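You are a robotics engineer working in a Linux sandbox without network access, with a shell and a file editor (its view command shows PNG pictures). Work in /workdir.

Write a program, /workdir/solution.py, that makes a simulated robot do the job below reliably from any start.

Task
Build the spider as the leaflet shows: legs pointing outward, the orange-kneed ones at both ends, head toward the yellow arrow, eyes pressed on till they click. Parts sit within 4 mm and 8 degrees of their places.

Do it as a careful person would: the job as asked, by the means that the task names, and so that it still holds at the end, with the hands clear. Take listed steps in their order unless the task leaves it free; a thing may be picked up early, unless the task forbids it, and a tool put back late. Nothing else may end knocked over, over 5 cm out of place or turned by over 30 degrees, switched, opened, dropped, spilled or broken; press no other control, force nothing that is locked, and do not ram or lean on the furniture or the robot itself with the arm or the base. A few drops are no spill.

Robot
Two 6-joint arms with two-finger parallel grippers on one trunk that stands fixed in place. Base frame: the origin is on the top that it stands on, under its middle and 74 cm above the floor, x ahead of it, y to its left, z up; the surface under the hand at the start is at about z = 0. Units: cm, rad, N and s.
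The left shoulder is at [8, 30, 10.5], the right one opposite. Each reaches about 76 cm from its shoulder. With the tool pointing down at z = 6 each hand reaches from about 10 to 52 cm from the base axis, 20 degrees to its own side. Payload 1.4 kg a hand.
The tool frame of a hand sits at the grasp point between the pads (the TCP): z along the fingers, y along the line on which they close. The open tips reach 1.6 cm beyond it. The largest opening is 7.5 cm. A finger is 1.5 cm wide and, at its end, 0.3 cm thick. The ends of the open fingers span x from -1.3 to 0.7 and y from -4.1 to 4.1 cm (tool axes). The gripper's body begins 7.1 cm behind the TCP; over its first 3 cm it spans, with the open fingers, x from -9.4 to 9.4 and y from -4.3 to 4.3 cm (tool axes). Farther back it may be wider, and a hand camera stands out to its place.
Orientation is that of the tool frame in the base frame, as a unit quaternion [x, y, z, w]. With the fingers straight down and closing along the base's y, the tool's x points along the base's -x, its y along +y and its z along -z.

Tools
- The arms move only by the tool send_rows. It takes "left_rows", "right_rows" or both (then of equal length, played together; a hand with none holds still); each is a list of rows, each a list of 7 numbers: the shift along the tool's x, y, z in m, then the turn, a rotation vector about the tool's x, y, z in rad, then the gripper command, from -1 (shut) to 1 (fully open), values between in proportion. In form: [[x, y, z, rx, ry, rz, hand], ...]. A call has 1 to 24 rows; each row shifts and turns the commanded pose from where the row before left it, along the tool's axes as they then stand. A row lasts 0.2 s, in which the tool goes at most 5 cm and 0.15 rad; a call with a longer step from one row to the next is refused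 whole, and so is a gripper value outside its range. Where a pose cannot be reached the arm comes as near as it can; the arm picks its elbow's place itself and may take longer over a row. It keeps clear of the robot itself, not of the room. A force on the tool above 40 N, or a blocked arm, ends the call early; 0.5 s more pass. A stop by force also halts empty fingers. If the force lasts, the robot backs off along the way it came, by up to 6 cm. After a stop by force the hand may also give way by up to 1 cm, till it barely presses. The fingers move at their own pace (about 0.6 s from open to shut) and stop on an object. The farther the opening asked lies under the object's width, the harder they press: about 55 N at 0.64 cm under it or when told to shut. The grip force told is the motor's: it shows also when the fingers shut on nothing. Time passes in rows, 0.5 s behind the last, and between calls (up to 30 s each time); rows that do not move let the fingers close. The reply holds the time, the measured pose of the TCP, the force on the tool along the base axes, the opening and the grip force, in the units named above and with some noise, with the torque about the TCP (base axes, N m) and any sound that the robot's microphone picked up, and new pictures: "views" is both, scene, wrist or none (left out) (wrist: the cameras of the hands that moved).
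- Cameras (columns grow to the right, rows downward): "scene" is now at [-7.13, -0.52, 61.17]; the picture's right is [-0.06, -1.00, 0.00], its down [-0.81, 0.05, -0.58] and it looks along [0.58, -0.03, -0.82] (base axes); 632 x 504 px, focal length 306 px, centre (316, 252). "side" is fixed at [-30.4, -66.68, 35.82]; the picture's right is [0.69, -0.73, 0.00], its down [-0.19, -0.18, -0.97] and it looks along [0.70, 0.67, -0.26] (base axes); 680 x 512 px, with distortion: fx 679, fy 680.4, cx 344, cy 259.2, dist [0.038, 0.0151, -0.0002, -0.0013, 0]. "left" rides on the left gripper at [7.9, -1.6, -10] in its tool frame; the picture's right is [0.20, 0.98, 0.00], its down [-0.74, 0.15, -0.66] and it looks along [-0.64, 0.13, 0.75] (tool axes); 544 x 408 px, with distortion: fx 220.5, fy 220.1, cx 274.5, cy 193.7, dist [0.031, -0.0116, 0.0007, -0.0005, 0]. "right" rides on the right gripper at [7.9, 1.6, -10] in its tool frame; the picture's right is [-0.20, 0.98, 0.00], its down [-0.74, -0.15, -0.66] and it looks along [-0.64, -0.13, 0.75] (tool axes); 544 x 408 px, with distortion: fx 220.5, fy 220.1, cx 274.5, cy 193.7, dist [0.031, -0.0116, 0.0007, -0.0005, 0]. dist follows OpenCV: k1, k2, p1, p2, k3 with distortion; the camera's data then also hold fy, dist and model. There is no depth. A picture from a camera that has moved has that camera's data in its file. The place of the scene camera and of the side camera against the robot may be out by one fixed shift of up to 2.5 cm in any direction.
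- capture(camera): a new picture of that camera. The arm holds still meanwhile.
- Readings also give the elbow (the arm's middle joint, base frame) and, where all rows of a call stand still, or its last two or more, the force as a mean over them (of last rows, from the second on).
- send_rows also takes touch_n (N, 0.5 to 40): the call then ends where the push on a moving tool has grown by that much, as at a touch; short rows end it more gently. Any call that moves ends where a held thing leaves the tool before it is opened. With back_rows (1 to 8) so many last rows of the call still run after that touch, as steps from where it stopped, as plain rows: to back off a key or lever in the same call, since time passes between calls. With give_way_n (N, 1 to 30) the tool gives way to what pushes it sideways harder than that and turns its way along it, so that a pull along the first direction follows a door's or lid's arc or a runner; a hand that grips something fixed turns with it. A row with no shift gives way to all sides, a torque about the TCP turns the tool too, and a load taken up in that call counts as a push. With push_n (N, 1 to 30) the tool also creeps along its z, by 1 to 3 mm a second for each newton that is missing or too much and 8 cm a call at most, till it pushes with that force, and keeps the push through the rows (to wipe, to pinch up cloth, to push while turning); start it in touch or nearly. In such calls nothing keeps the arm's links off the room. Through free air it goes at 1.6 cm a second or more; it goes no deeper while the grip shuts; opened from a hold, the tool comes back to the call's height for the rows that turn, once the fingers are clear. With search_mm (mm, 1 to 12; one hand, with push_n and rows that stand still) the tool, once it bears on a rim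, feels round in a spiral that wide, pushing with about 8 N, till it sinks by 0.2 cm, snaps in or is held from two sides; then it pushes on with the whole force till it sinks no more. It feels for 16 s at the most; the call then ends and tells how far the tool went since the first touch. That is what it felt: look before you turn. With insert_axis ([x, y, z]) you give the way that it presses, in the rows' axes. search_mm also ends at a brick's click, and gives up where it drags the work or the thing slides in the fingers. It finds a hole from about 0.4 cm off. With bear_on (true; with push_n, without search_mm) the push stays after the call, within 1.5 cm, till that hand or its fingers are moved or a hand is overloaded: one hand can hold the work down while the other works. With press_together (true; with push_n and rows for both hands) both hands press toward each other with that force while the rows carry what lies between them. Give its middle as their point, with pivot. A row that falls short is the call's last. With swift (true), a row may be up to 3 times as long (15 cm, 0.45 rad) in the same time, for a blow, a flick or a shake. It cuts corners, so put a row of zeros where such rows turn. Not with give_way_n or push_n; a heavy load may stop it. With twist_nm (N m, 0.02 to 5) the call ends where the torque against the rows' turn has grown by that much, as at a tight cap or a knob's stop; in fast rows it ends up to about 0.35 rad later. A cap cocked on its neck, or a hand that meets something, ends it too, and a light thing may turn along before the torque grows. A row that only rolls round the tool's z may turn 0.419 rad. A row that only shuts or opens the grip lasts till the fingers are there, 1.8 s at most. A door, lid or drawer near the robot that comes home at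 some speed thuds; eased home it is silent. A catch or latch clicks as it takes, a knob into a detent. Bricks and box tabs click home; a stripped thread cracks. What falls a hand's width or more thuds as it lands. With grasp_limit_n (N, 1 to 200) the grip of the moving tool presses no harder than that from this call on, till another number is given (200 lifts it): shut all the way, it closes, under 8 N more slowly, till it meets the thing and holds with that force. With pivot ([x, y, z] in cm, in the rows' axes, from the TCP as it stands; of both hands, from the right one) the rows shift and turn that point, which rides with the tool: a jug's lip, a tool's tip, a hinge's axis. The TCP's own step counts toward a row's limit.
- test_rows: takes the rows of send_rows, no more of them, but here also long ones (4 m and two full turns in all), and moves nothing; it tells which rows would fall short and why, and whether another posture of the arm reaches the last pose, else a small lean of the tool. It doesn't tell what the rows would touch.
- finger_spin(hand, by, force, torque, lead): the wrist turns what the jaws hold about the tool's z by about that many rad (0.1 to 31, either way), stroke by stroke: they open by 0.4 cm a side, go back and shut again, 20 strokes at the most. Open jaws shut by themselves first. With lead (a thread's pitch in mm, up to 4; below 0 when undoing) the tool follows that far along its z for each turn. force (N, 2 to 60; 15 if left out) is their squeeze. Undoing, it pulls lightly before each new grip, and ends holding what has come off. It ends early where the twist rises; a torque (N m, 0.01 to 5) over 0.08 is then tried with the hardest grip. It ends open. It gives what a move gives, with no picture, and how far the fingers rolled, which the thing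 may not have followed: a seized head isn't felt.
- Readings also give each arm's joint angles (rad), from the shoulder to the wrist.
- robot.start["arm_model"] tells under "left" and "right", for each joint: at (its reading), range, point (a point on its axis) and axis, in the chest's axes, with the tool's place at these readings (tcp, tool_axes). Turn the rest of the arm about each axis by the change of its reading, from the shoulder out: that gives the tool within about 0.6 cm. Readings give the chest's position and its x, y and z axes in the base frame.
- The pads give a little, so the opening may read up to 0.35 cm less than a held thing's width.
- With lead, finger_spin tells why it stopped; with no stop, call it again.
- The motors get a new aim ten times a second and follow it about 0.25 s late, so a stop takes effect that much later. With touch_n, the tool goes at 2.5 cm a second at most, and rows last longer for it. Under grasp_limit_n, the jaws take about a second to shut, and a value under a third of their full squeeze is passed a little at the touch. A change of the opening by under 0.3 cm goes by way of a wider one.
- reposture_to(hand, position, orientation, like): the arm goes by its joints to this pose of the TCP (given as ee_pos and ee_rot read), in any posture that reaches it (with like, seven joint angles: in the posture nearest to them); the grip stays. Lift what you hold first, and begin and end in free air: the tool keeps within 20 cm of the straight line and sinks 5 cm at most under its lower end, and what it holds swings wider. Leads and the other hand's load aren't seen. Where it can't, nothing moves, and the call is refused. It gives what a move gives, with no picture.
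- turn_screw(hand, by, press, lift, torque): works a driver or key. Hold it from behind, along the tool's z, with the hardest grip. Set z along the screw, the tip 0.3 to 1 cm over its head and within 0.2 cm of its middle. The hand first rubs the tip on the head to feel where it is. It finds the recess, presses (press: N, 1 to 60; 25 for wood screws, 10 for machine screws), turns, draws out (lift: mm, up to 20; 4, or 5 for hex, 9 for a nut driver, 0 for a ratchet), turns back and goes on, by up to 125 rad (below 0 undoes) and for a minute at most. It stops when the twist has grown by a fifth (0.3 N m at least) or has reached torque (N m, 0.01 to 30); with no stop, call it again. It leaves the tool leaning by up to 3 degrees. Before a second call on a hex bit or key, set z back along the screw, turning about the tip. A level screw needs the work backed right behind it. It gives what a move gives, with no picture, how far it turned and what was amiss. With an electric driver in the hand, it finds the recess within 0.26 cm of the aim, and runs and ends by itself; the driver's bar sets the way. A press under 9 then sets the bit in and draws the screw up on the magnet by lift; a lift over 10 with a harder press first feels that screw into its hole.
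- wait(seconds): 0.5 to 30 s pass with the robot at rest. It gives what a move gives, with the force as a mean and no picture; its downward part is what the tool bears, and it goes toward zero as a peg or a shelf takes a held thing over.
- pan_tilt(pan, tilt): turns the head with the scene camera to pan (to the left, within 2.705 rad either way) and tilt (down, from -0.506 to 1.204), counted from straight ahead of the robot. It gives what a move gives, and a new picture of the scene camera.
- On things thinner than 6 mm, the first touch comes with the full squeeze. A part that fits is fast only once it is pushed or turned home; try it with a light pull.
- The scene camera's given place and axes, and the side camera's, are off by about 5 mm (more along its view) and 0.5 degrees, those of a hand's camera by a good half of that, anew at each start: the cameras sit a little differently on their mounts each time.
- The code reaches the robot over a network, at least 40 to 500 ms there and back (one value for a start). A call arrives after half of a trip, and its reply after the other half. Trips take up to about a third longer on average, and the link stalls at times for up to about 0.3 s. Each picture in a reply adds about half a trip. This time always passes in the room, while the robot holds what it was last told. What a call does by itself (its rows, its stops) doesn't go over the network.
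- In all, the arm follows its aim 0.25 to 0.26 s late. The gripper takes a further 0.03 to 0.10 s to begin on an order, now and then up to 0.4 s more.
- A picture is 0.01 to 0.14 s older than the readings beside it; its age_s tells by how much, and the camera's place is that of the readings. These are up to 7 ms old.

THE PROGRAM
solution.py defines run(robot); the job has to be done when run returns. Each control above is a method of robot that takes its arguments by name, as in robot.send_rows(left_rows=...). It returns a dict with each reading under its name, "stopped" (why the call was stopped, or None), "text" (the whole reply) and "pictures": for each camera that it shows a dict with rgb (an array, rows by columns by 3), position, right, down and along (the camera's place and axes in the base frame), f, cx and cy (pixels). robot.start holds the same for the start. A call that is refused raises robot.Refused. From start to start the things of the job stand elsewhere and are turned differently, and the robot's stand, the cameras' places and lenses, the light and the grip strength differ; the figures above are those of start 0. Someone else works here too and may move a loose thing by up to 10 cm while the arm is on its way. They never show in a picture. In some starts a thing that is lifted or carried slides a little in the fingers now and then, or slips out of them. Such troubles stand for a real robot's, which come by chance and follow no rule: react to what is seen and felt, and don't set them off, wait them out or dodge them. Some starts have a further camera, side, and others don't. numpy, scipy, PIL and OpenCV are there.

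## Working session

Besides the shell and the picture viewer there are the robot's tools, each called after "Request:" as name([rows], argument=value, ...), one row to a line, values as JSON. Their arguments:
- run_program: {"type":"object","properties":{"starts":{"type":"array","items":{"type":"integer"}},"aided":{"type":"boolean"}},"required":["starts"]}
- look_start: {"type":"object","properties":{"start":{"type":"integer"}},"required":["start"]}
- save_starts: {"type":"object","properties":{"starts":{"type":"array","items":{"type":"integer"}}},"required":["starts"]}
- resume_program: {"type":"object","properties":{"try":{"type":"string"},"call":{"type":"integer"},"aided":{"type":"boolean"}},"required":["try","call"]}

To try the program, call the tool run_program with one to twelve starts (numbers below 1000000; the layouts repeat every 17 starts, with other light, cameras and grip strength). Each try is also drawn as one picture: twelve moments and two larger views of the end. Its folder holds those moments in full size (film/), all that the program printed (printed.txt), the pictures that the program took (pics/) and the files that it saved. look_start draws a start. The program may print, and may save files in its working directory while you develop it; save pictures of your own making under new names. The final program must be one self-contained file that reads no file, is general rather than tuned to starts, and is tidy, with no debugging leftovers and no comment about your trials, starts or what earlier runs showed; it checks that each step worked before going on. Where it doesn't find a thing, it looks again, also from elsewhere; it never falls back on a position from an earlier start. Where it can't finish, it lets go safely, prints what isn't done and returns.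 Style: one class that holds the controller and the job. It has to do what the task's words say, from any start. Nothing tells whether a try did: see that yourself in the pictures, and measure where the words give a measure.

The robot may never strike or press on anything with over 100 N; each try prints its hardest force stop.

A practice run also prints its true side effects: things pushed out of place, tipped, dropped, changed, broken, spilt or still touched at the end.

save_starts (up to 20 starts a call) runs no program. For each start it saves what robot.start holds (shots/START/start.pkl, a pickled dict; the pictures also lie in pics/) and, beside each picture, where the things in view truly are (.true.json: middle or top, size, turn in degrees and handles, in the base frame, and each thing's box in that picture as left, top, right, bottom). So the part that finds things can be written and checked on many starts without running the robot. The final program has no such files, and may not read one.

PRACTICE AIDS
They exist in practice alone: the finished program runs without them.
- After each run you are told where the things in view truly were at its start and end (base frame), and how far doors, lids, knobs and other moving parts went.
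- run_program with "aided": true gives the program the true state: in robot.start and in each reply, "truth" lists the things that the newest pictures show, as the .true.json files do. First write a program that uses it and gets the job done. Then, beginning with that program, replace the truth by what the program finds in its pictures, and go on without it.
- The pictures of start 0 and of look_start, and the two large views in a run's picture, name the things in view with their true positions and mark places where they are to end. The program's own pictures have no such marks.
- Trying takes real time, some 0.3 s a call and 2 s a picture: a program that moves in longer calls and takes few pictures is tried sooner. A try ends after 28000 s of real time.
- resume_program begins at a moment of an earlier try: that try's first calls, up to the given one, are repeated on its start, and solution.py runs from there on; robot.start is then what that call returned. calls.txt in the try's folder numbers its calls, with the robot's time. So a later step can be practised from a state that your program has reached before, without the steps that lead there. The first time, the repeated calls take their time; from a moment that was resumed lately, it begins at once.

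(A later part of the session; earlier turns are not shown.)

```bash
cd /workdir/src; cat e_motion.py
```

```text
    # -------------------------------------------------------------------------- kinematics

    def make_arm(self, name):
        """An arm's measures. Its joints are counted as yaw, shoulder, elbow, wrist pitch, wrist yaw and roll."""
        start, used = self.robot.start, [0, 1, 3, 4, 5, 6]
        model, chest = start["arm_model"][name], np.array(start["chest position"])
        point, axis = np.array(model["point"])[used] + chest, np.array(model["axis"])[used]
        tool = frame(Rotation.from_matrix(np.array(model["tool_axes"]).T).as_matrix(), model["tcp"] + chest)
        wrist = point[4] + axis[4] * ((point[5] - point[4]) @ axis[4])
        arm = Record(name=name, side=np.sign(point[0, 1]), base=np.r_[point[0, :2], point[1, 2]],
                     crank=norm(point[1, :2] - point[0, :2]), lengths=norm(np.diff([*point[1:4], wrist], axis=0), axis=1),
                     overhang=(tool[:3, 3] - wrist) @ tool[:3, :3], bias=np.zeros(6), slack=np.zeros(6),
                     seat=np.eye(4), sightings=[], claimed=[], mishaps=[], part=None, grip=None, width=WIDE, synced=False)
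        level = unit(np.cross([0, 0, 1], point[1] - point[0]))
        senses = [[0, 0, 1], level, level, level, np.cross(level, wrist - point[3]), tool[:3, 2]]
        travel = np.array(model["range"])[used] - np.array(model["at"])[used, None]
        limits = self.joints(arm, tool)[:, None] + np.sign((axis * senses).sum(1))[:, None] * travel
        arm.low, arm.high = limits.min(1) + 0.06, limits.max(1) - 0.06
        arm.low[2] = max(arm.low[2], 0.3)
        arm.aim = arm.read = self.read_joints(arm)
        arm.mount = arm.given_mount = inverse(self.forward(arm, arm.aim)) @ self.camera_pose(start["pictures"][name])
        lens = arm.mount[:3, 3] + (1, 0, -1)
        arm.spheres = np.r_[HAND_SPHERES, beads((0, 0, -12), lens, 1.6, 1.6, 5)[:-1], [[*lens, 2.4]]]
        return arm

    @staticmethod
    def spine(arm, q):
        """The arm's foot, shoulder, elbow and two wrist joints."""
        slopes, zero = np.cumsum(q[..., 1:4], -1), np.zeros(q.shape[:-1] + (1,))
        out = np.cumsum(np.concatenate([zero, zero + arm.crank, arm.lengths * np.sin(slopes)], -1), -1)
        up = np.cumsum(np.concatenate([zero - 8, zero + 8, arm.lengths * np.cos(slopes)], -1), -1)
        points = arm.base + np.stack([out * np.cos(q[..., :1]), out * np.sin(q[..., :1]), up], -1)
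        return points @ arm.seat[:3, :3].T + arm.seat[:3, 3]

    def forward(self, arm, q):
        angles = np.degrees(q)
        pose = (arm.seat @ turn("z", angles[..., 0]) @ turn("y", angles[..., 1:4].sum(-1))
                @ turn("x", angles[..., 4]) @ turn("z", angles[..., 5]))
        pose[..., :3, 3] = self.spine(arm, q)[..., -1, :] + pose[..., :3, :3] @ arm.overhang
        return pose

    @staticmethod
    def joints(arm, pose):
        """The joint angles for poses of the tool; NaN where they are too far away."""
        pose = inverse(arm.seat) @ pose
        wrist = pose[..., :3, 3] - pose[..., :3, :3] @ arm.overhang - arm.base
        yaw = np.arctan2(wrist[..., 1], wrist[..., 0])
        hand = turn("z", -np.degrees(yaw)) @ pose
        pitch = (np.arctan2(hand[..., 0, 2], hand[..., 2, 2]) + 0.5) % (2 * np.pi) - 0.5
        upper, fore, last = arm.lengths
        out = norm(wrist[..., :2], axis=-1) - arm.crank - last * np.sin(pitch)
        up = wrist[..., 2] - last * np.cos(pitch)
        bend = (out ** 2 + up ** 2 - upper ** 2 - fore ** 2) / (2 * upper * fore)
        elbow = np.arccos(np.where(np.abs(bend) <= 1, bend, np.nan))
        shoulder = np.arctan2(out, up) - np.arctan2(fore * np.sin(elbow), upper + fore * bend)
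        return np.stack([yaw, shoulder, elbow, pitch - shoulder - elbow, -np.arcsin(np.clip(hand[..., 1, 2], -1, 1)),
                         np.arctan2(hand[..., 1, 0], hand[..., 1, 1])], -1)

    @staticmethod
    def leeway(arm, q):
        """How far the joints are from their limits; below zero where a posture can't be taken."""
        return np.nan_to_num(np.minimum(q - arm.bias - arm.low, arm.high + arm.bias - q).min(-1), nan=-1)

    def read_joints(self, arm):
        rot = Rotation.from_quat(self.readings[arm.name + "_ee_rot"]).as_matrix()
        return self.joints(arm, arm.seat @ frame(rot, self.readings[arm.name + "_ee_pos"]))

    def posture(self, arm):
        return arm.read + arm.bias + arm.slack

    def tool(self, arm):
        return self.forward(arm, self.posture(arm))

    def opening(self, arm):
        return self.readings[arm.name + "_opening"]

    def other(self, arm):
        return self.arms[arm is self.arms[0]]

    # --------------------------------------------------------------------------- free room

    @staticmethod
    def finger_spheres(width):
        finger = FINGER_SPHERES + (0, width / 2, 0, 0)
        return np.r_[finger, finger * (1, -1, 1, 1)]

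    def link_spheres(self, arm, q):
        """Spheres round the links, from the foot to the wrist."""
        places = np.array([0, 0.5, 1, 1.2, 1.4, 1.6, 1.8, 2, 2.2, 2.4, 2.6, 2.8, 3, 3.5, 4])
        radii = np.array([4.6, 4.6, 5, 4, 4, 4, 4.5, 6.5, 6, 5, 4.5, 4.5, 4.8, 5, 4.8])
        centres = np.maximum(1 - np.abs(places[:, None] - np.arange(5)), 0) @ self.spine(arm, q)
        return np.concatenate([centres, np.broadcast_to(radii[:, None], centres.shape[:-1] + (1,))], -1)

    @staticmethod
    def load_spheres(arm):
        return moved(arm.grip, arm.part.shape.spheres) if arm.part else np.zeros((0, 4))

    def arm_spheres(self, arm, q):
        hand = np.r_[self.finger_spheres(self.opening(arm)), arm.spheres, self.load_spheres(arm)]
        return np.r_[self.link_spheres(arm, q), moved(self.forward(arm, q), hand)]

    def part_spheres(self, without=None):
        lying = [moved(part.pose, part.shape.spheres) for part in self.parts
                 if part is not without and all(arm.part is not part for arm in self.arms)]
        return np.vstack(lying + [np.zeros((0, 4))])

    def robot_boxes(self, plate=2.1):
        """The camera's mast and the arms' foot plates, as poses and half sizes."""
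        return [(shift(x=-3), (6.5, 3.5, 80)), (np.eye(4), (5, 5, 2))] + [
            (arm.seat @ shift(*arm.base[:2]), (3.8, 10.3, plate)) for arm in self.arms]

    def boxes(self):
        """All that stands fixed, as poses and half sizes."""
        board = [(15, 11.5, BOARD_TOP), (10.5, 16, BOARD_TOP), (13.2, 14.2, BOARD_TOP), (3.1, 2.8, 5.2), (2.3, 4.3, 5.2)]
        return ([(self.board, half) for half in board] + self.robot_boxes()
                + [(self.board @ socket @ shift(z=-1.1), (1.1, 1.1, 1.1)) for socket in (ABDOMEN_SOCKET, HEAD_SOCKET)]
                + [(stand @ pose, half) for side, stand in self.stands.items() for pose, half in STAND_BOXES[side]])

    @staticmethod
    def gap(spheres, others):
        """For each set of spheres, the least gap to some other spheres, up to FAR."""
        flat = spheres.reshape(-1, 4)
        gaps = np.full(len(flat), FAR)
        for start in range(0, len(others), 32):
            group = others[start:start + 32]
            low, high = (group[:, :3] - group[:, 3:]).min(0), (group[:, :3] + group[:, 3:]).max(0)
            near = np.maximum(low - flat[:, :3], flat[:, :3] - high).max(1) - flat[:, 3] < FAR
            apart = (cdist(flat[near, :3], group[:, :3]) - group[:, 3]).min(1) - flat[near, 3]
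            gaps[near] = np.minimum(gaps[near], apart)
        return gaps.reshape(spheres.shape[:-1]).min(-1, initial=FAR)

    def fixed_gap(self, spheres):
        """For each set of spheres, the least gap to the table and to all that stands on it but the parts."""
        flat = spheres.reshape(-1, 4)
        x, y, z, radius = flat.T
        aside = np.abs(y - self.board[1, 3])
        leaflet = max(self.board[0, 3] + 16.5, 52) + 0.25 * np.minimum(z, 30) + np.clip(aside - 28, 0, 3) - x
        gaps = np.minimum(z, leaflet)
        gaps = np.minimum(gaps, np.max([62 - aside, z - 35, 44 - x], axis=0))
        cells = np.clip(np.rint(flat[:, :3] - MAP_CORNER).astype(int), 0, MAP_SIZE - 1)
        gaps = np.minimum(gaps, np.hypot(np.maximum(self.clutter[tuple(cells.T)], 0), np.maximum(z - MAP_SIZE[2], 0)))
        low = np.flatnonzero((z - radius < 5.2 + FAR) | (x - radius < 4 + FAR))
        for pose, half in self.boxes():
            beyond = np.abs((flat[low, :3] - pose[:3, 3]) @ pose[:3, :3]) - half
            gaps[low] = np.minimum(gaps[low], norm(np.maximum(beyond, 0), axis=1) + np.minimum(beyond.max(1), 0))
        return (gaps - radius).reshape(spheres.shape[:-1]).min(-1, initial=FAR)

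    @staticmethod
    def finger_gap(tools, width, spheres, tips):
        """For each pose of the tool, the least gap between its fingers and some spheres, counted so many times at the tips."""
        x, y, z, radius = np.moveaxis(moved(inverse(tools), spheres), -1, 0)
        low, high, thick = (np.interp(-z, -FINGER[:, 0], column) for column in FINGER.T[1:])
        past_rim = np.max([x - high, np.clip(0.8 + 0.07 * z, 0.45, 0.7) * (low - x), z - FINGER[0, 0], FINGER[-1, 0] - z], axis=0)
        past_face = np.maximum(width / 2 - np.abs(y), 0.93 * (np.abs(y) - width / 2 - thick))
        gaps = np.hypot(np.maximum(past_rim, 0), np.maximum(past_face, 0)) - radius
        return (gaps * np.where(z > 0.3, tips, 1)).min(-1, initial=FAR)

    def room(self, arm, q, obstacles, width=None):
        """For each posture, the least gap round the arm, its hand and its load. For a grasp with the fingers at
        some width there is no load, and the fingertips may come three times as close."""
        width, load, tips = (self.opening(arm), self.load_spheres(arm), 1) if width is None else (width, np.zeros((0, 4)), 3)
        tools, links = self.forward(arm, q), self.link_spheres(arm, q)
        fingers = self.finger_spheres(width)
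        ends, roots = (moved(tools, fingers[(fingers[:, 2] > 0.3) == end]) for end in (True, False))
        body = moved(tools, np.r_[arm.spheres, load])
        hand = np.concatenate([body, roots, ends], 1)
        own = norm(hand[:, :, None, :3] - links[:, None, :6, :3], axis=-1) - hand[:, :, 3:] - links[:, None, :6, 3]
        off_foot = self.gap(body[:, :len(arm.spheres)], moved(shift(*arm.base[:2]), FOOT_SPHERES))
        body = np.concatenate([body, links[:, 4:]], 1)
        off_axis = (links[:, -1, :2] - arm.base[:2])[:, None] @ np.stack([np.cos(q[:, :1]), np.sin(q[:, :1])], 1) - 7
        return np.min([own.min((1, 2)) + 0.25, off_axis.ravel(), off_foot, self.gap(body, obstacles),
                       self.finger_gap(tools, width, obstacles, tips), tips * self.fixed_gap(ends),
                       self.fixed_gap(np.concatenate([body, roots], 1))], axis=0)

    def obstacles(self, arm, without=None):
        other = self.other(arm)
        taken = [self.arm_spheres(other, q) + (0, 0, 0, 3) for q in (self.posture(other), *other.claimed)]
        return np.vstack([self.part_spheres(without), *taken])

    def sweep(self, arm, a, b):
        """Roughly how far the hand's outermost points go between two postures."""
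        return norm((b - a) * (40, 40, 35, 25, 20, 15), axis=-1)

    def find_path(self, arm, goal):
        """Postures that lead clear of everything to a goal: two random trees, grown till they meet."""
        start, obstacles = self.posture(arm), self.obstacles(arm)
        ends = np.array([start, goal])
        end_room = self.room(arm, ends, obstacles)

        def advance(a, b):
            steps = np.linspace(a, b, int(self.sweep(arm, a, b) / 1.5) + 2)
            away = self.sweep(arm, steps[:, None], ends)
            needed = np.minimum((end_room - 0.15 + 0.08 * away).min(1), 1.5)
            for first in range(0, len(steps), 16):
                blocked = self.room(arm, steps[first:first + 16], obstacles) < needed[first:first + 16]
                if blocked.any():
                    return steps[max(first + blocked.argmax() - 2, 0)], False
            return b, True

        if advance(start, goal)[1]:
            return [goal]
        trees = [[[start]], [[goal]]]
        for attempt in range(300):
            around = (self.rest(arm), ends[attempt % 2], ends.mean(0))[attempt // 2 % 3]
            target = np.clip(around + self.random.normal(size=6) * self.random.uniform(0.1, 0.7), arm.low + 0.1, arm.high - 0.1)
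            for tree in (trees[attempt % 2], trees[1 - attempt % 2]):
                branch = min(tree, key=lambda way: self.sweep(arm, way[-1], target))
                target, arrived = advance(branch[-1], target)
                tree.append(branch + [target])
            if arrived:
                ahead, path = trees[0][-1][1:] + trees[1][-1][-2::-1], [start]
                while ahead:
                    skip = next((k for k in range(len(ahead) - 1, 0, -1) if advance(path[-1], ahead[k])[1]), 0)
                    path.append(ahead[skip])
                    ahead = ahead[skip + 1:]
                return path[1:]
        raise RuntimeError(f"no free way for the {arm.name} arm")

    # ------------------------------------------------------------------------------ moving

    def send(self, arm, aims, **options):
        """Plays one row for each posture that the motors are to aim at. Raises where the robot stops short."""
        for first in range(0, len(aims), 24):
            chunk = np.array([arm.aim, *aims[first:first + 24]])
            poses = self.forward(arm, chunk)
            steps = untwist(inverse(poses[:-1]) @ poses[1:]) * np.repeat([0.01, 1], 3)
            rows = np.c_[steps, np.full(len(steps), 2 * arm.width / WIDE - 1)].tolist()
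            self.readings = self.robot.send_rows(**{arm.name + "_rows": rows}, **options)
            arm.aim, arm.read = chunk[-1], self.read_joints(arm)
            text = self.readings["text"]
            self.clicks += "click" in text or "snap" in text
            if self.readings["stopped"] or "out of reach" in text or "would meet" in text:
                arm.aim, arm.synced = arm.read, False
                arm.mishaps.append(self.posture(arm))
                raise RuntimeError(f"the {arm.name} arm stopped: {self.readings['stopped'] or 'out of reach'}")

    def follow(self, arm, path, pace=3.5, rest=1):
        """Goes through postures at so many cm a row, starting and ending softly."""
        corners = np.array([arm.aim, *(np.array(path) - arm.bias - arm.slack)])
        fine = np.vstack([np.linspace(a, b, 30, endpoint=False) for a, b in zip(corners, corners[1:])] + [corners[-1]])
        poses = self.forward(arm, fine)
        steps = untwist(inverse(poses[:-1]) @ poses[1:])
        cost = np.max([norm(steps[:, :3], axis=1) / pace, norm(steps[:, 3:], axis=1) / min(0.135, pace / 12),
                       np.abs(np.diff(fine, axis=0)).max(1) / 0.2], axis=0)
        clock = np.r_[0, np.cumsum(cost + 1e-9)]
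        speeds = np.r_[0.4, np.ones(int(clock[-1])), 0.55, 0.2]
        ticks = np.r_[np.cumsum(speeds) / speeds.sum(), np.ones(rest)] * clock[-1]
        self.send(arm, np.stack([np.interp(ticks, clock, joint) for joint in fine.T], -1))

    def travel(self, arm, goal):
        arm.slack = np.zeros(6)
        self.follow(arm, self.find_path(arm, goal), pace=3 if arm.part else 4)
        if not arm.synced and self.room(arm, goal[None], self.obstacles(arm))[0] > 1:
            self.sync(arm)

    def sync(self, arm):
        """Sets the motors' aim outright, since rows only ever shift it."""
        pose = inverse(arm.seat) @ self.forward(arm, arm.aim)
        self.readings = self.robot.reposture_to(
            hand=arm.name, position=pose[:3, 3].tolist(), like=list(self.readings[arm.name + "_joint angles"]),
            orientation=Rotation.from_matrix(pose[:3, :3]).as_quat().tolist())
        arm.read, arm.synced = self.read_joints(arm), True

    def aimed(self, arm):
        return self.forward(arm, arm.aim + arm.bias + arm.slack)

    def line(self, arm, pose, count):
        """So many postures that take the tool straight to a pose."""
        start = self.aimed(arm)
        path = self.joints(arm, start @ twist(np.linspace(0, 1, count + 1)[1:, None] * untwist(inverse(start) @ pose)))
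        if self.leeway(arm, path).min() < -0.06:
            raise RuntimeError(f"the {arm.name} arm can't go straight there")
        return path

    def slide(self, arm, pose, pace=1.0, rest=1):
        self.follow(arm, self.line(arm, pose, 6), pace, rest)

    def ease(self, arm, pose, calm=12, rocking=1.0):
        """Goes slowly straight to a pose. The joints rock on the way, and ever less for so many rows at its
        end, so that friction doesn't keep them off their aim."""
        way = untwist(inverse(self.aimed(arm)) @ pose)
        path = self.line(arm, pose, int(norm(way[:3]) / 0.5 + norm(way[3:]) / 0.05) + 2)
        swings = rocking * np.r_[np.ones(len(path)), np.linspace(1, 0, calm)]
        swings[::2] *= -1
        self.send(arm, np.r_[path, np.tile(path[-1], (calm, 1))] - arm.bias - arm.slack + np.outer(swings, ROCKING))

    def nudge(self, arm, error=np.zeros(3)):
        """Shifts the aim by most of what the tool is off, and lets the joints settle."""
        self.ease(arm, frame(pos=0.7 * error) @ self.aimed(arm))

    def rub(self, arm, radii):
        """Aims the tool in level circles, so that a part which bears on the mouth of its socket slips in."""
        around = 1.19 * np.arange(len(radii)) + self.random.uniform(0, 2 * np.pi)
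        poses = shift(radii * np.cos(around), radii * np.sin(around)) @ self.aimed(arm)
        self.send(arm, self.joints(arm, poses) - arm.bias - arm.slack)

    def set_fingers(self, arm, width, **options):
        arm.width = float(np.clip(width, 0, WIDE))
        self.send(arm, [arm.aim] * 2, **options)

    @staticmethod
    def rest(arm):
        """A folded posture with the hand high above the table."""
        return np.radians([0, -25, 88, 80, 0, 0])

    def park(self, arm):
        if self.sweep(arm, self.posture(arm), self.rest(arm)) > 4:
            self.travel(arm, self.rest(arm))

    def raise_arms(self):
        """Takes both hands straight up from where they start, then folds the arms."""
        for arm in self.arms:
            self.slide(arm, shift(z=3) @ self.tool(arm) @ turn("y", -8), pace=2, rest=0)
            self.slide(arm, shift(x=-3, z=9) @ self.tool(arm) @ turn("y", -25), pace=3, rest=0)
            arm.width = AJAR
            self.follow(arm, [self.rest(arm)])
            self.sync(arm)

    def face(self, arm, target, distance, earlier=(), steep=(30, 70), part=None, merit=lambda q: 0):
        """Aims a hand's camera at a point from about that far and that steeply, past all that is in the way,
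        and from another side than some earlier pictures."""
        toward = unit(self.random.normal(size=(12000, 3)) + (0, 0, -0.9))
        stretch, spin, down, aside = self.random.uniform((0, 0, 15, -30), (1, 360, 27, 30), (len(toward), 4)).T
        lenses = target - distance * (0.9 + 1.3 * stretch[:, None] ** 2) * toward
        cameras = frame(pointing(toward), lenses) @ turn("z", spin) @ turn("x", -down) @ turn("y", aside)
        q = self.joints(arm, cameras @ inverse(arm.mount))
        usable = self.leeway(arm, q) > 0.1
        q, cameras, lenses, toward, stretch = (column[usable] for column in (q, cameras, lenses, toward, stretch))
        slope = np.degrees(np.arcsin(-toward[:, 2]))
        cost = self.sweep(arm, q, self.posture(arm)) / 100 + 3 * stretch ** 2 + np.abs(slope - np.clip(slope, *steep)) / 5
        for view in earlier:
            cost += 3 * np.exp(-(angle(toward, target - view.pose[:3, 3]) / 45) ** 2)
        links = self.link_spheres(arm, q)[:, :8]
        along = np.clip(((target - links[..., :3]) * toward[:, None]).sum(-1), 0, distance)[..., None]
        cost += 5 * (norm(target - along * toward[:, None] - links[..., :3], axis=-1) < links[..., 3] + 1).any(1)
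        if part:
            things = self.surroundings(part) + self.arm_things(self.other(arm), arm.name)
            spheres = moved(part.pose, part.shape.spheres)
            for points in (spheres[:12, :3], target + 0.7 * directions(5)):
                cost += 6 * np.mean([trace(point, unit(lenses - point), things)[0] >= 0 for point in points], axis=0)
            x, y, z, radius = np.moveaxis(moved(inverse(cameras), spheres), -1, 0)
            cost += 6 * ((np.abs(x) + radius > 1.15 * z) | (radius - y > 0.85 * z)).mean(1)
        self.take_posture(arm, q[np.argsort(cost - merit(q))])

    def look_over(self, arm, cells, earlier):
        """The picture that adds most to what some earlier ones show of some points above the table."""
        q = self.random.uniform(arm.low + 0.13, arm.high - 0.13, (20000, 6))
        cameras = self.forward(arm, q) @ arm.mount
        upper_half = (cameras @ turn("x", 22))[:, 2, 2]
        usable = (upper_half < -0.72) & (cameras[:, 2, 3] > 22) & (np.abs(q[:, 0]) < 1.5) & (q[:, 1:4].sum(1) > 1.5)
        q, cameras = q[usable], cameras[usable]
        sights = cells - cameras[:, None, :3, 3]
        x, y, z = np.moveaxis(sights @ cameras[:, :3, :3], -1, 0)
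        gain = ((np.abs(x) < 1.1 * z) & (-0.8 * z < y) & (y < -0.15 * z)) / (1 + (norm(sights, axis=-1) / 38) ** 4)
        gain *= np.clip(-unit(sights)[..., 2] - 0.35, 0, 0.4)
        for view in earlier:
            shown = self.at(view.clear, self.project(view, cells)) != UNSEEN
            sharp = shown / (1 + (norm(cells - view.pose[:3, 3], axis=1) / 42) ** 4)
            gain *= 1 - sharp * (0.45 + 0.5 * np.exp(-(angle(sights, cells - view.pose[:3, 3]) / 30) ** 2))
        self.take_posture(arm, q[np.argsort(-gain.sum(1) / (200 + self.sweep(arm, q, self.posture(arm))))])
        return self.look(arm)

    def take_posture(self, arm, postures):
        """Goes to the first of some postures that has room."""
        obstacles = self.obstacles(arm)
        for batch in np.array_split(postures, len(postures) // 40 + 1):
            free = batch[self.room(arm, batch, obstacles) > 1.8]
            if len(free):
                return self.travel(arm, free[0])
        raise RuntimeError(f"the {arm.name} hand finds no place to look from")
```

```bash
cd /workdir/src; cat f_parts.py g_plan.py
```

```text
    # ------------------------------------------------------------------------ seeing parts

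    def surroundings(self, part):
        things = [(other.pose, other.shape.solids) for other in self.parts if other is not part]
        things += [(stand, STAND_SOLIDS[side]) for side, stand in self.stands.items()]
        return things + [(self.board, BOARD_SOLIDS), (np.eye(4), self.fixtures)]

    def outline(self, view, shape, pose):
        """Points on the outline of each solid of a shape, their outward normals in the picture and their solids."""
        points, normals, owners = [], [], []
        for number, piece in enumerate(shape.solids):
            pixels = self.project(view, moved(pose, piece.corners))
            ring = cv2.convexHull(pixels.astype(np.float32), returnPoints=False)[:, 0]
            ring = np.r_[ring, ring[0]]
            sides = np.diff(pixels[ring], axis=0)
            length = np.r_[0, np.cumsum(norm(sides, axis=1) + 1e-6)]
            count = int(np.clip(length[-1] / 3, 6, 70))
            places = (np.arange(count) + 0.5) * length[-1] / count
            points.append(np.stack([np.interp(places, length, column) for column in piece.corners[ring].T], -1))
            normals.append(unit(sides[np.searchsorted(length, places) - 1])[:, ::-1] * (1, -1))
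            owners.append(np.full(count, number))
        return np.vstack(points), np.vstack(normals), np.concatenate(owners)

    def showing_edges(self, view, part, pose):
        """The points of the outline where an edge must show, the colour on one side and the normal away from it."""
        points, normals, owners = self.outline(view, part.shape, pose)
        pixels = self.project(view, moved(pose, points))
        probes = np.r_[pixels - normals, pixels + 1.2 * normals, pixels + 3.5 * normals]
        things = [(pose, part.shape.solids)] + self.surroundings(part) + view.robot
        thing, piece, (inner, outer, farther) = trace(view.pose[:3, 3], self.rays(view, probes), things).reshape(3, 3, -1)
        usable = (thing[0] == 0) & (piece[0] == owners) & (self.at(view.labels, probes).reshape(3, -1) != UNSEEN).all(0)
        usable &= (outer != inner) & (farther != inner) & (outer != UNSEEN) & (farther != UNSEEN)
        usable &= (inner != PALE) | (outer == farther)
        normals[inner == PALE] *= -1
        colours = np.select([(inner == PALE) & (outer != DARK), (inner == DARK) & (outer == RED)], [outer, PALE], inner)
        return points[usable], normals[usable], colours[usable]

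    def match_edges(self, view, pixels, normals, colours, reach):
        """How far along its normal each point is from the edge of its colour, and whether there is such an edge."""
        offsets = np.arange(-reach - 3, reach + 3.1, 0.5)
        across = pixels[:, None] + offsets[:, None] * normals[:, None]
        labels, wanted = self.at(view.labels, across), colours[:, None]
        same = 1.0 * ((labels == wanted) | (labels == ORANGE) & (wanted == RED))
        ends = ndimage.correlate1d(same, np.r_[np.ones(4), np.zeros(3), -np.ones(4)] / 4, mode="nearest")
        profile = np.stack([self.between(view.rgb[..., k], across) for k in range(3)], -1)
        profile = np.concatenate([profile, 1.5 * np.diff(profile)], -1)
        steepness = norm(ndimage.gaussian_filter1d(profile, 1.4, axis=1, order=1), axis=-1)
        sharp = steepness > view.grain
        brightens = sharp & (ndimage.gaussian_filter1d(np.log(profile[..., :3].max(-1) + 10), 1.4, axis=1, order=1) > 0.03)
        shaded = ndimage.minimum_filter1d(labels == DARK, 5) & brightens & (np.abs(offsets) < 3)
        ends = np.select([wanted == WOOD, wanted == PALE], [sharp & (np.abs(offsets) < 3), brightens], np.maximum(ends, 0.8 * shaded))
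        gaps, value = self.peak(steepness, np.maximum(ends - 0.3, 0) * np.sqrt(steepness), offsets)
        return gaps, value > 0.5

    def fit(self, part, pose, views, doubt=(2, 2, 2, 0.4, 0.4, 0.4), reaches=(7, 4, 2)):
        """Lays a part's outline on the edges in some pictures. Gives the pose and, for each picture, the
        numbers of the outline's points that met their edge and of those that should have."""
        expected, slides = pose, np.zeros((len(views), 2))
        for reach in reaches:
            edges = [(view, *self.showing_edges(view, part, pose)) for view in views]
            for _ in range(2):
                matches, tally = [], []
                for (view, points, normals, colours), slide in zip(edges, slides):
                    pixels = self.project(view, moved(pose, points)) + slide
                    gaps, found = self.match_edges(view, pixels, normals, colours, reach)
                    scale = view.focal[0] / norm(view.pose[:3, 3] - pose[:3, 3])
                    matches.append((view, points[found], normals[found], (gaps + normals @ slide)[found], view.play * scale))
                    tally.append(((found & (np.abs(gaps) < 0.7 + 0.04 * scale)).sum(), len(found)))
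                pose, slides = self.adjust(pose, matches, expected, doubt, 0.5 + reach / 5, part.shape.centre)
        return pose, np.array(tally)

    @staticmethod
    def agreement(tally):
        return tally[:, 0].sum() / (tally[:, 1].sum() + 12)

    def telling(self, views, part):
        """The pictures that show a part, the best first."""
        points = moved(part.pose, part.shape.spheres[:, :3])
        worth = [np.mean(self.at(view.clear, self.project(view, points)) != UNSEEN) / norm(view.pose[:3, 3] - points[0])
                 for view in views]
        return [views[i] for i in np.argsort(worth)[::-1] if worth[i] > 0][:6]

    def identify(self, part, views):
        """Finds out how a part lies whose middle is roughly known. Tells how well that agrees with the pictures."""
        shape = part.shape
        poses = [part.pose]
        if shape in LEGS:
            knee = frame(pos=shape.solids[2].centre) @ turn("y", -8)
            poses.append(part.pose @ knee @ turn("z", 180) @ inverse(knee))
        else:
            rots = (turn("z", np.arange(0, 360, 36))[:, None] @ shape.lies).reshape(-1, 4, 4)[:, :3, :3]
            poses += list(frame(rots, moved(part.pose, shape.centre)) @ frame(pos=-shape.centre))
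        for used, reaches, keep in ((3, (7,), 20), (6, (5, 3), 4), (6, (3, 2), 1)):
            fits = sorted((self.fit(part, pose, views[:used], reaches=reaches) for pose in poses),
                          key=lambda fit: fit[1].sum(0) @ (-3, 1))
            poses = [pose for pose, _ in fits[:keep]]
        pose, tally = fits[0]
        if np.radians(angle(pose[:3, 2], UP)) * shape.radius < 0.33:
            pose = frame(pointing(UP, pose[:3, 1]), moved(pose, shape.centre)[0]) @ frame(pos=-shape.centre)
        elif shape is EYE:
            pose = frame(pointing(pose[:3, 2], np.cross(UP, pose[:3, 2])), pose[:3, 3])
        part.pose = pose
        return self.agreement(tally) * ((tally[:, 0] > 6).sum() > 1)

    def colour_fields(self, views, low, high):
        """For black, red and bare ground: a grid of half centimetres with the share of the pictures that
        show this colour there, where no known thing accounts for it."""
        xs, ys, zs = (np.arange(a, b, 0.5) for a, b in zip(low, high))
        counts = np.zeros((4, len(xs), len(ys), len(zs)), np.uint8)
        things = [(part.pose, part.shape.solids) for part in self.parts]
        for view in views:
            known = self.covered(view, things + [(self.board, BOARD_SOLIDS[1:]), (np.eye(4), self.fixtures)], step=2)
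            eyes = self.covered(view, [thing for thing in things if thing[1] is EYE.solids])
            labels = np.where(np.where(view.clear == RED, eyes, known), np.uint8(UNSEEN), view.clear)
            for k in np.flatnonzero(zs > 0):
                seen = self.at(labels, self.project(view, lattice(xs, ys, zs[k]))).reshape(len(xs), -1)
                counts[..., k] += np.array([(seen == DARK) | (seen == ORANGE), seen == RED,
                                            (seen == WOOD) | (seen == PURPLE), seen != UNSEEN])
        counts[:, [0, -1]] = counts[:, :, [0, -1]] = 0
        return dict(zip((DARK, RED, WOOD), counts[:3] / (counts[3] + np.float32(0.8))))

    def guesses(self, shape, fields, low, lying):
        """Yields parts where their shape best fills the fields of colour, as they lie by themselves or anyhow."""
        field = fields[shape.colour].copy()

        def cells(poses, points):
            index = np.rint(2 * (moved(poses, points) - low)).astype(int)
            return tuple(np.moveaxis(np.clip(index, 0, np.array(field.shape) - 1), -1, 0))

        def score(poses, count=None):
            return (field[cells(poses, shape.core[:count])].mean(1)
                    + 0.6 * fields[WOOD][cells(poses, shape.halo[:count])].mean(1))

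        seeds = low + 0.5 * np.argwhere((field > 0.55) & (ndimage.uniform_filter(fields[WOOD], 13) > 0.15))
        stock = []
        for _ in range(12 if len(seeds) else 0):
            poses = turn("z", self.random.uniform(0, 360, 10000)) @ self.random.choice(shape.lies, 10000)
            if not lying:
                poses = twist(self.random.normal(size=(10000, 6)) * (0, 0, 4, 0.7, 0.7, 0)) @ poses
            anchors = (poses @ frame(pos=self.random.choice(shape.core, 10000)))[:, :3, 3]
            steps = self.random.choice(seeds, 10000) - anchors
            poses = (frame(pos=steps) @ poses)[np.abs(steps[:, 2] - 0.8) < (1.2 if lying else 9)]
            stock.append(poses[np.argsort(-score(poses, 16))[:200]])
        while stock:
            best = np.concatenate([poses[np.argsort(-score(poses))[:6]] for poses in stock])
            poses, values = self.climb(score, best, np.repeat([0.6, 1.2 / shape.radius], 3), shape.centre, 20)
            if values[0] < 0.65:
                return
            part = Record(shape=shape, pose=poses[0], studied=False)
            yield part
            field[cells(poses[0], shape.bulk)] = 0
            if self.parts and self.parts[-1] is part:
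                field[cells(part.pose, shape.bulk)] = fields[shape.colour][cells(part.pose, shape.bulk)] = 0

    def discover(self, views, low, high, lying, closely):
        """Looks in some pictures for the missing parts between two corners, and closely at doubtful ones if asked."""
        for shape in filter(self.missing, (EYE, ABDOMEN, LONG_LEG, SHORT_LEG, HEAD)):
            guesses = self.guesses(shape, self.colour_fields(views, low, high), low, lying)
            for part in islice(guesses, self.missing(shape) + (6 if shape in LEGS and not closely else 2)):
                telling = self.telling(views, part)
                agreement = self.identify(part, telling) if telling else 0
                if self.gap(moved(part.pose, shape.spheres), self.part_spheres()) > -0.7 and (
                        agreement > (0.5 if shape is EYE else 0.62) or closely and agreement > 0.2 and self.study(part)):
                    part.studied |= shape in LEGS and part.pose[2, 2] > 0.95
                    self.parts.append(part)
                if not self.missing(shape):
                    break

    def study(self, part):
        """Looks closely at a part from several sides. Tells whether it is there."""
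        pose, middle = part.pose, moved(part.pose, part.shape.centre)[0]
        arm = min(self.arms, key=lambda arm: norm(arm.base - middle))
        self.park(self.other(arm))
        views = []
        for count, enough in ((3, 0.72), (5, 0.5)):
            while len(views) < count:
                self.face(arm, middle, 10.5 + 1.3 * part.shape.radius, views, (35, 55), part)
                views.append(self.look(arm))
            self.dump("study", views, part)  #DEV
            part.studied = self.identify(part, views) > enough
            if part.studied:
                break
            part.pose = pose
        return part.studied

    def missing(self, shape):
        return sum(step.shape is shape for step in self.steps) - sum(part.shape is shape for part in self.parts)

    def find_stands(self):
        """A stand is wherever legs stand in a row beside the board."""
        for side in (1, -1):
            legs = np.array([part.pose for part in self.parts if part.shape in LEGS and part.pose[2, 2] > 0.95
                             and side * (part.pose[1, 3] - self.board[1, 3]) > 15])
            if len(legs) > 3 or len(legs) and side not in self.stands:
                ends = legs[np.argsort(legs[:, 1, 3])[[0, -1]], :2, 3]
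                across = np.r_[ends[1] - ends[0], 0] + legs[:, :3, 1].mean(0)
                self.stands[side] = frame(pointing(UP, across), [*ends.mean(0), 0])

    def map_clutter(self, views):
        """Marks as free the room through which the bare table was seen, that round the things of the job, and all above."""
        points = lattice(*map(np.arange, MAP_SIZE)) + MAP_CORNER
        bare, seen = np.zeros((2, len(points)))
        for view in views:
            pixels = self.project(view, points)
            shown = self.at(view.clear, pixels) != UNSEEN
            bare += shown & (self.at(cv2.blur((view.clear == WOOD).astype(np.float32), (5, 5)), pixels) > 0.6)
            seen += shown
        free = (bare > np.minimum(0.4 * seen, 1)) | (beyond_board(moved(inverse(self.board), points)) < 3)
        for stand in self.stands.values():
            free |= (np.abs(moved(inverse(stand), points)[:, :2]) < (19, 11.5)).all(1)
        for pose, half in self.robot_boxes():
            free |= (np.abs(points - pose[:3, 3]) < np.add(half, (5, 5, 20))).all(1)
        self.free |= free.reshape(MAP_SIZE)
        for *centre, radius in self.part_spheres():
            low, high = (np.maximum(np.rint(centre - MAP_CORNER + reach), 0).astype(int) for reach in (-radius - 2, radius + 3))
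            self.free[tuple(map(slice, low, high))] = True
        self.free = np.logical_or.accumulate(self.free, axis=2)
        self.clutter = ndimage.distance_transform_edt(self.free | (ndimage.uniform_filter(1.0 * self.free, 3) > 0.87)) - 0.5

    def survey(self, near=None):
        """Looks over the work area, or round a point, for missing parts and for things that are in the way."""
        middle, half = ((29, self.board[1, 3]), (27, 50)) if near is None else (near[:2], (13, 13))
        low, high = np.r_[np.subtract(middle, half), -0.25], np.r_[np.add(middle, half), 14]
        cells = lattice(*(np.arange(a + 3, b, 5) for a, b in zip(low[:2], high)), [3])
        views = []
        for arm in self.arms:
            for _ in range(round((15 if near is None else 6) * np.clip(0.5 + cells[:, 1] * arm.side / 40, 0, 1).mean())):
                self.park(self.other(arm))
                views.append(self.look_over(arm, cells, views))
        self.dump("survey", views, low, high)  #DEV
        for lying, closely in ((True, False), (False, False), (True, True), (False, True)):
            self.discover(views, low, high, lying, closely)
            self.find_stands()
            self.map_clutter(views)
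            if len(self.parts) == len(self.steps):
                return

    # ---------------------------------------------------------------------------- planning

    def holds(self, part, pose, among=True, grips=None):
        """For each arm and grasp, how awkward it is to take or leave a part in a pose; infinite if impossible."""
        grips = grips or part.shape
        tools = pose @ grips.grasps
        stages = np.stack([tools, tools @ shift(z=-BACK / 2), tools @ shift(z=-BACK), shift(z=part.shape.lift) @ tools])
        costs = np.full((2, len(tools)), np.inf)
        for arm, cost, wanted in zip(self.arms, costs, np.broadcast_to(among, costs.shape)):
            rows = np.flatnonzero(wanted & (tools[:, 2, 2] < 0.05))
            q = self.joints(arm, stages[:, rows])
            leeway = np.minimum(self.leeway(arm, q), 1.1 - np.nan_to_num(np.abs(q - q[0]).max(-1))).min(0)
            room, obstacles = np.where(leeway > 0, FAR, -1), self.obstacles(arm, part)
            for width in np.unique(grips.widths):
                for stage in q:
                    left = (room > -0.1) & (grips.widths[rows] == width)
                    if left.any():
                        room[left] = np.minimum(room[left], self.room(arm, stage[left], obstacles, width + LET_GO))
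            fits, rows = room > -0.1, rows[room > -0.1]
            cost[rows] = (grips.costs[rows] + 15 * np.exp(-room[fits] / 0.35) + 12 * np.exp(-leeway[fits] / 0.12)
                          + 3 * (1 + tools[rows, 2, 2])
                          + sum(10 * np.exp(-(self.sweep(arm, q[1, fits], bad) / 15) ** 2) for bad in arm.mishaps))
        return costs

    def stops(self, part, count, rests):
        """Poses in which a part can be put down on the way to its goal: on bare, level places and in the stands.
        They stay the same from move to move till something goes wrong, so that a way once begun is kept."""
        shape, random = part.shape, np.random.default_rng(self.setbacks)
        places = (28, self.board[1, 3]) + random.normal(size=(4000, 2)) * (8, 20)
        poses = shift(*places.T) @ turn("z", random.uniform(0, 360, 4000)) @ random.choice(rests, 4000)
        spread = moved(poses, shape.spheres[:, :3])[:, :, None] + oval(1, 1, 0, count=6) * (shape.spheres[:, 3].max() + 1.5)
        ground = np.zeros(spread.shape[:-1])
        for pose, half in self.boxes():
            over = (np.abs((spread - pose[:3, 3]) @ pose[:3, :2]) < half[:2]).all(-1)
            ground = np.maximum(ground, over * (pose[2, 3] + half[2]))
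        low, high = ground.min((1, 2)), ground.max((1, 2))
        poses = (shift(z=high) @ poses)[(low == high) & (high <= BOARD_TOP)]
        spheres = moved(poses, shape.spheres)
        poses = poses[(self.gap(spheres, self.part_spheres(part)) > 2) & (self.fixed_gap(spheres + (0, 0, 2, 0)) > 1.5)]
        sockets = [stand @ socket @ half_turn for stand in self.stands.values() for socket in STAND_SOCKETS
                   for half_turn in turn("z", [0, 180]) if shape in LEGS]
        return ([Record(pose=pose, socket=False, last=False) for pose in poses[:count]]
                + [Record(pose=pose, socket=True, last=False) for pose in sockets
                   if self.gap(moved(pose, shape.spheres), self.part_spheres(part)) > 1])

    def route(self, part, goal, takes, detours):
        """The first move of the easiest way to the goal, by way of at most some stops where the part is taken anew."""
        stops = [Record(pose=goal @ spin, socket=True, last=True) for spin in part.shape.spins]
        ends = len(stops)
        stops += self.stops(part, detours, part.shape.rests) if detours else []
        holds = np.array([self.holds(part, stop.pose, np.isfinite(takes) | (detours > 0)) for stop in stops])
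        rest = np.where(np.arange(len(stops)) < ends, 0, np.inf)
        for _ in range(5):
            onward = holds + rest[:, None, None]
            rest[ends:] = REGRASP + (holds + onward.min(0)).min((1, 2))[ends:]
        total = takes + onward
        stop, arm, grasp = np.unravel_index(total.argmin(), total.shape)
        return Record(cost=total.min(), part=part, arm=self.arms[arm], grasp=part.shape.grasps[grasp],
                      width=part.shape.widths[grasp], stop=stops[stop])

    def plan(self, parts, goal):
        """The easiest move that brings one of some parts nearer to a goal, or None."""
        takes = [self.holds(part, part.pose) for part in parts]
        for detours, good in ((0, 2 * REGRASP), (60, 3.5 * REGRASP), (250, np.inf)):
            move = min((self.route(part, goal, take, detours) for part, take in zip(parts, takes)), key=lambda move: move.cost)
            if move.cost < good:
                return move
        return None

    def plan_shove(self, part):
        """An arm and the first and last pose of its shut fingers, to push a part to where it is easier to take."""
        middle, spheres = moved(part.pose, part.shape.centre)[0], moved(part.pose, part.shape.spheres)
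        ways, lengths = turn("z", self.random.uniform(0, 360, 8000))[:, :3, 0], self.random.uniform(3.5, 10, 8000)
        touched = self.random.choice(spheres, 8000, p=unit(spheres[:, 3] ** 2) ** 2) if part.shape in LEGS else np.r_[middle, 0]
        behind = np.minimum(((touched[..., None, :3] - spheres[:, :3]) * ways[:, None]).sum(-1) + spheres[:, 3], 5).max(1)
        tools = twist(self.random.normal(size=(8000, 6)) * np.repeat([0.25, 3], 3)) @ shift(0.2, 0, -1.1)
        tools = frame(pos=touched[..., :3] + ways * (np.linspace(-2, lengths, 7) - behind)[..., None]) @ tools
        pushed = moved(frame(pos=ways * np.linspace(0, lengths, 7)[..., None]), spheres + (0, 0, 0.6, 0))
        gaps = np.minimum(self.fixed_gap(pushed), self.gap(pushed, self.part_spheres(part)))
        usable = (gaps.min(0) > np.minimum(gaps[0], 0) - 0.3) & (tools[0, :, 2, 2] < -0.1)
        options = []
        for arm in self.arms:
            q = self.joints(arm, tools)
            rows = np.flatnonzero(usable & (self.leeway(arm, q).min(0) > 0) & (np.abs(q - q[0]).max((0, 2)) < 2.5))[:600]
            if len(rows):
                room = np.min([self.room(arm, stage[rows], self.obstacles(arm, part), 0) for stage in q]
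                              + [self.room(arm, q[0, rows], self.obstacles(arm), 0)], axis=0)
                merit = lengths[rows] - 15 * np.exp(-room / 0.35)
                for i in [i for i in np.argsort(-merit) if room[i] > 0.1][:25]:
                    after = self.holds(part, frame(pos=ways[rows[i]] * lengths[rows[i]]) @ part.pose).min()
                    options.append((min(after, 40) - merit[i], arm, *tools[[0, -1], rows[i]]))
        if not options:
            raise self.lost(part, "lies where no hand can get at it")
        return min(options, key=lambda option: option[0])[1:]

    def refuge(self, arm):
        """A stop that suits the way in which a part sits in the fingers."""
        part = arm.part
        grips = Record(grasps=inverse(arm.grip)[None], widths=np.array([self.opening(arm)]), costs=np.zeros(1))
        as_held = frame(part.pose[:3, :3])
        for rests in (part.shape.rests, [shift(z=-moved(as_held, part.shape.corners)[:, 2].min()) @ as_held]):
            stops = self.stops(part, 150, rests)
            costs = [self.holds(part, stop.pose, [[arm is one] for one in self.arms], grips).min() for stop in stops]
            if np.isfinite(costs).any():
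                return stops[np.argmin(costs)]
        raise RuntimeError(f"there is no place to put the {part.shape.name} down")
```

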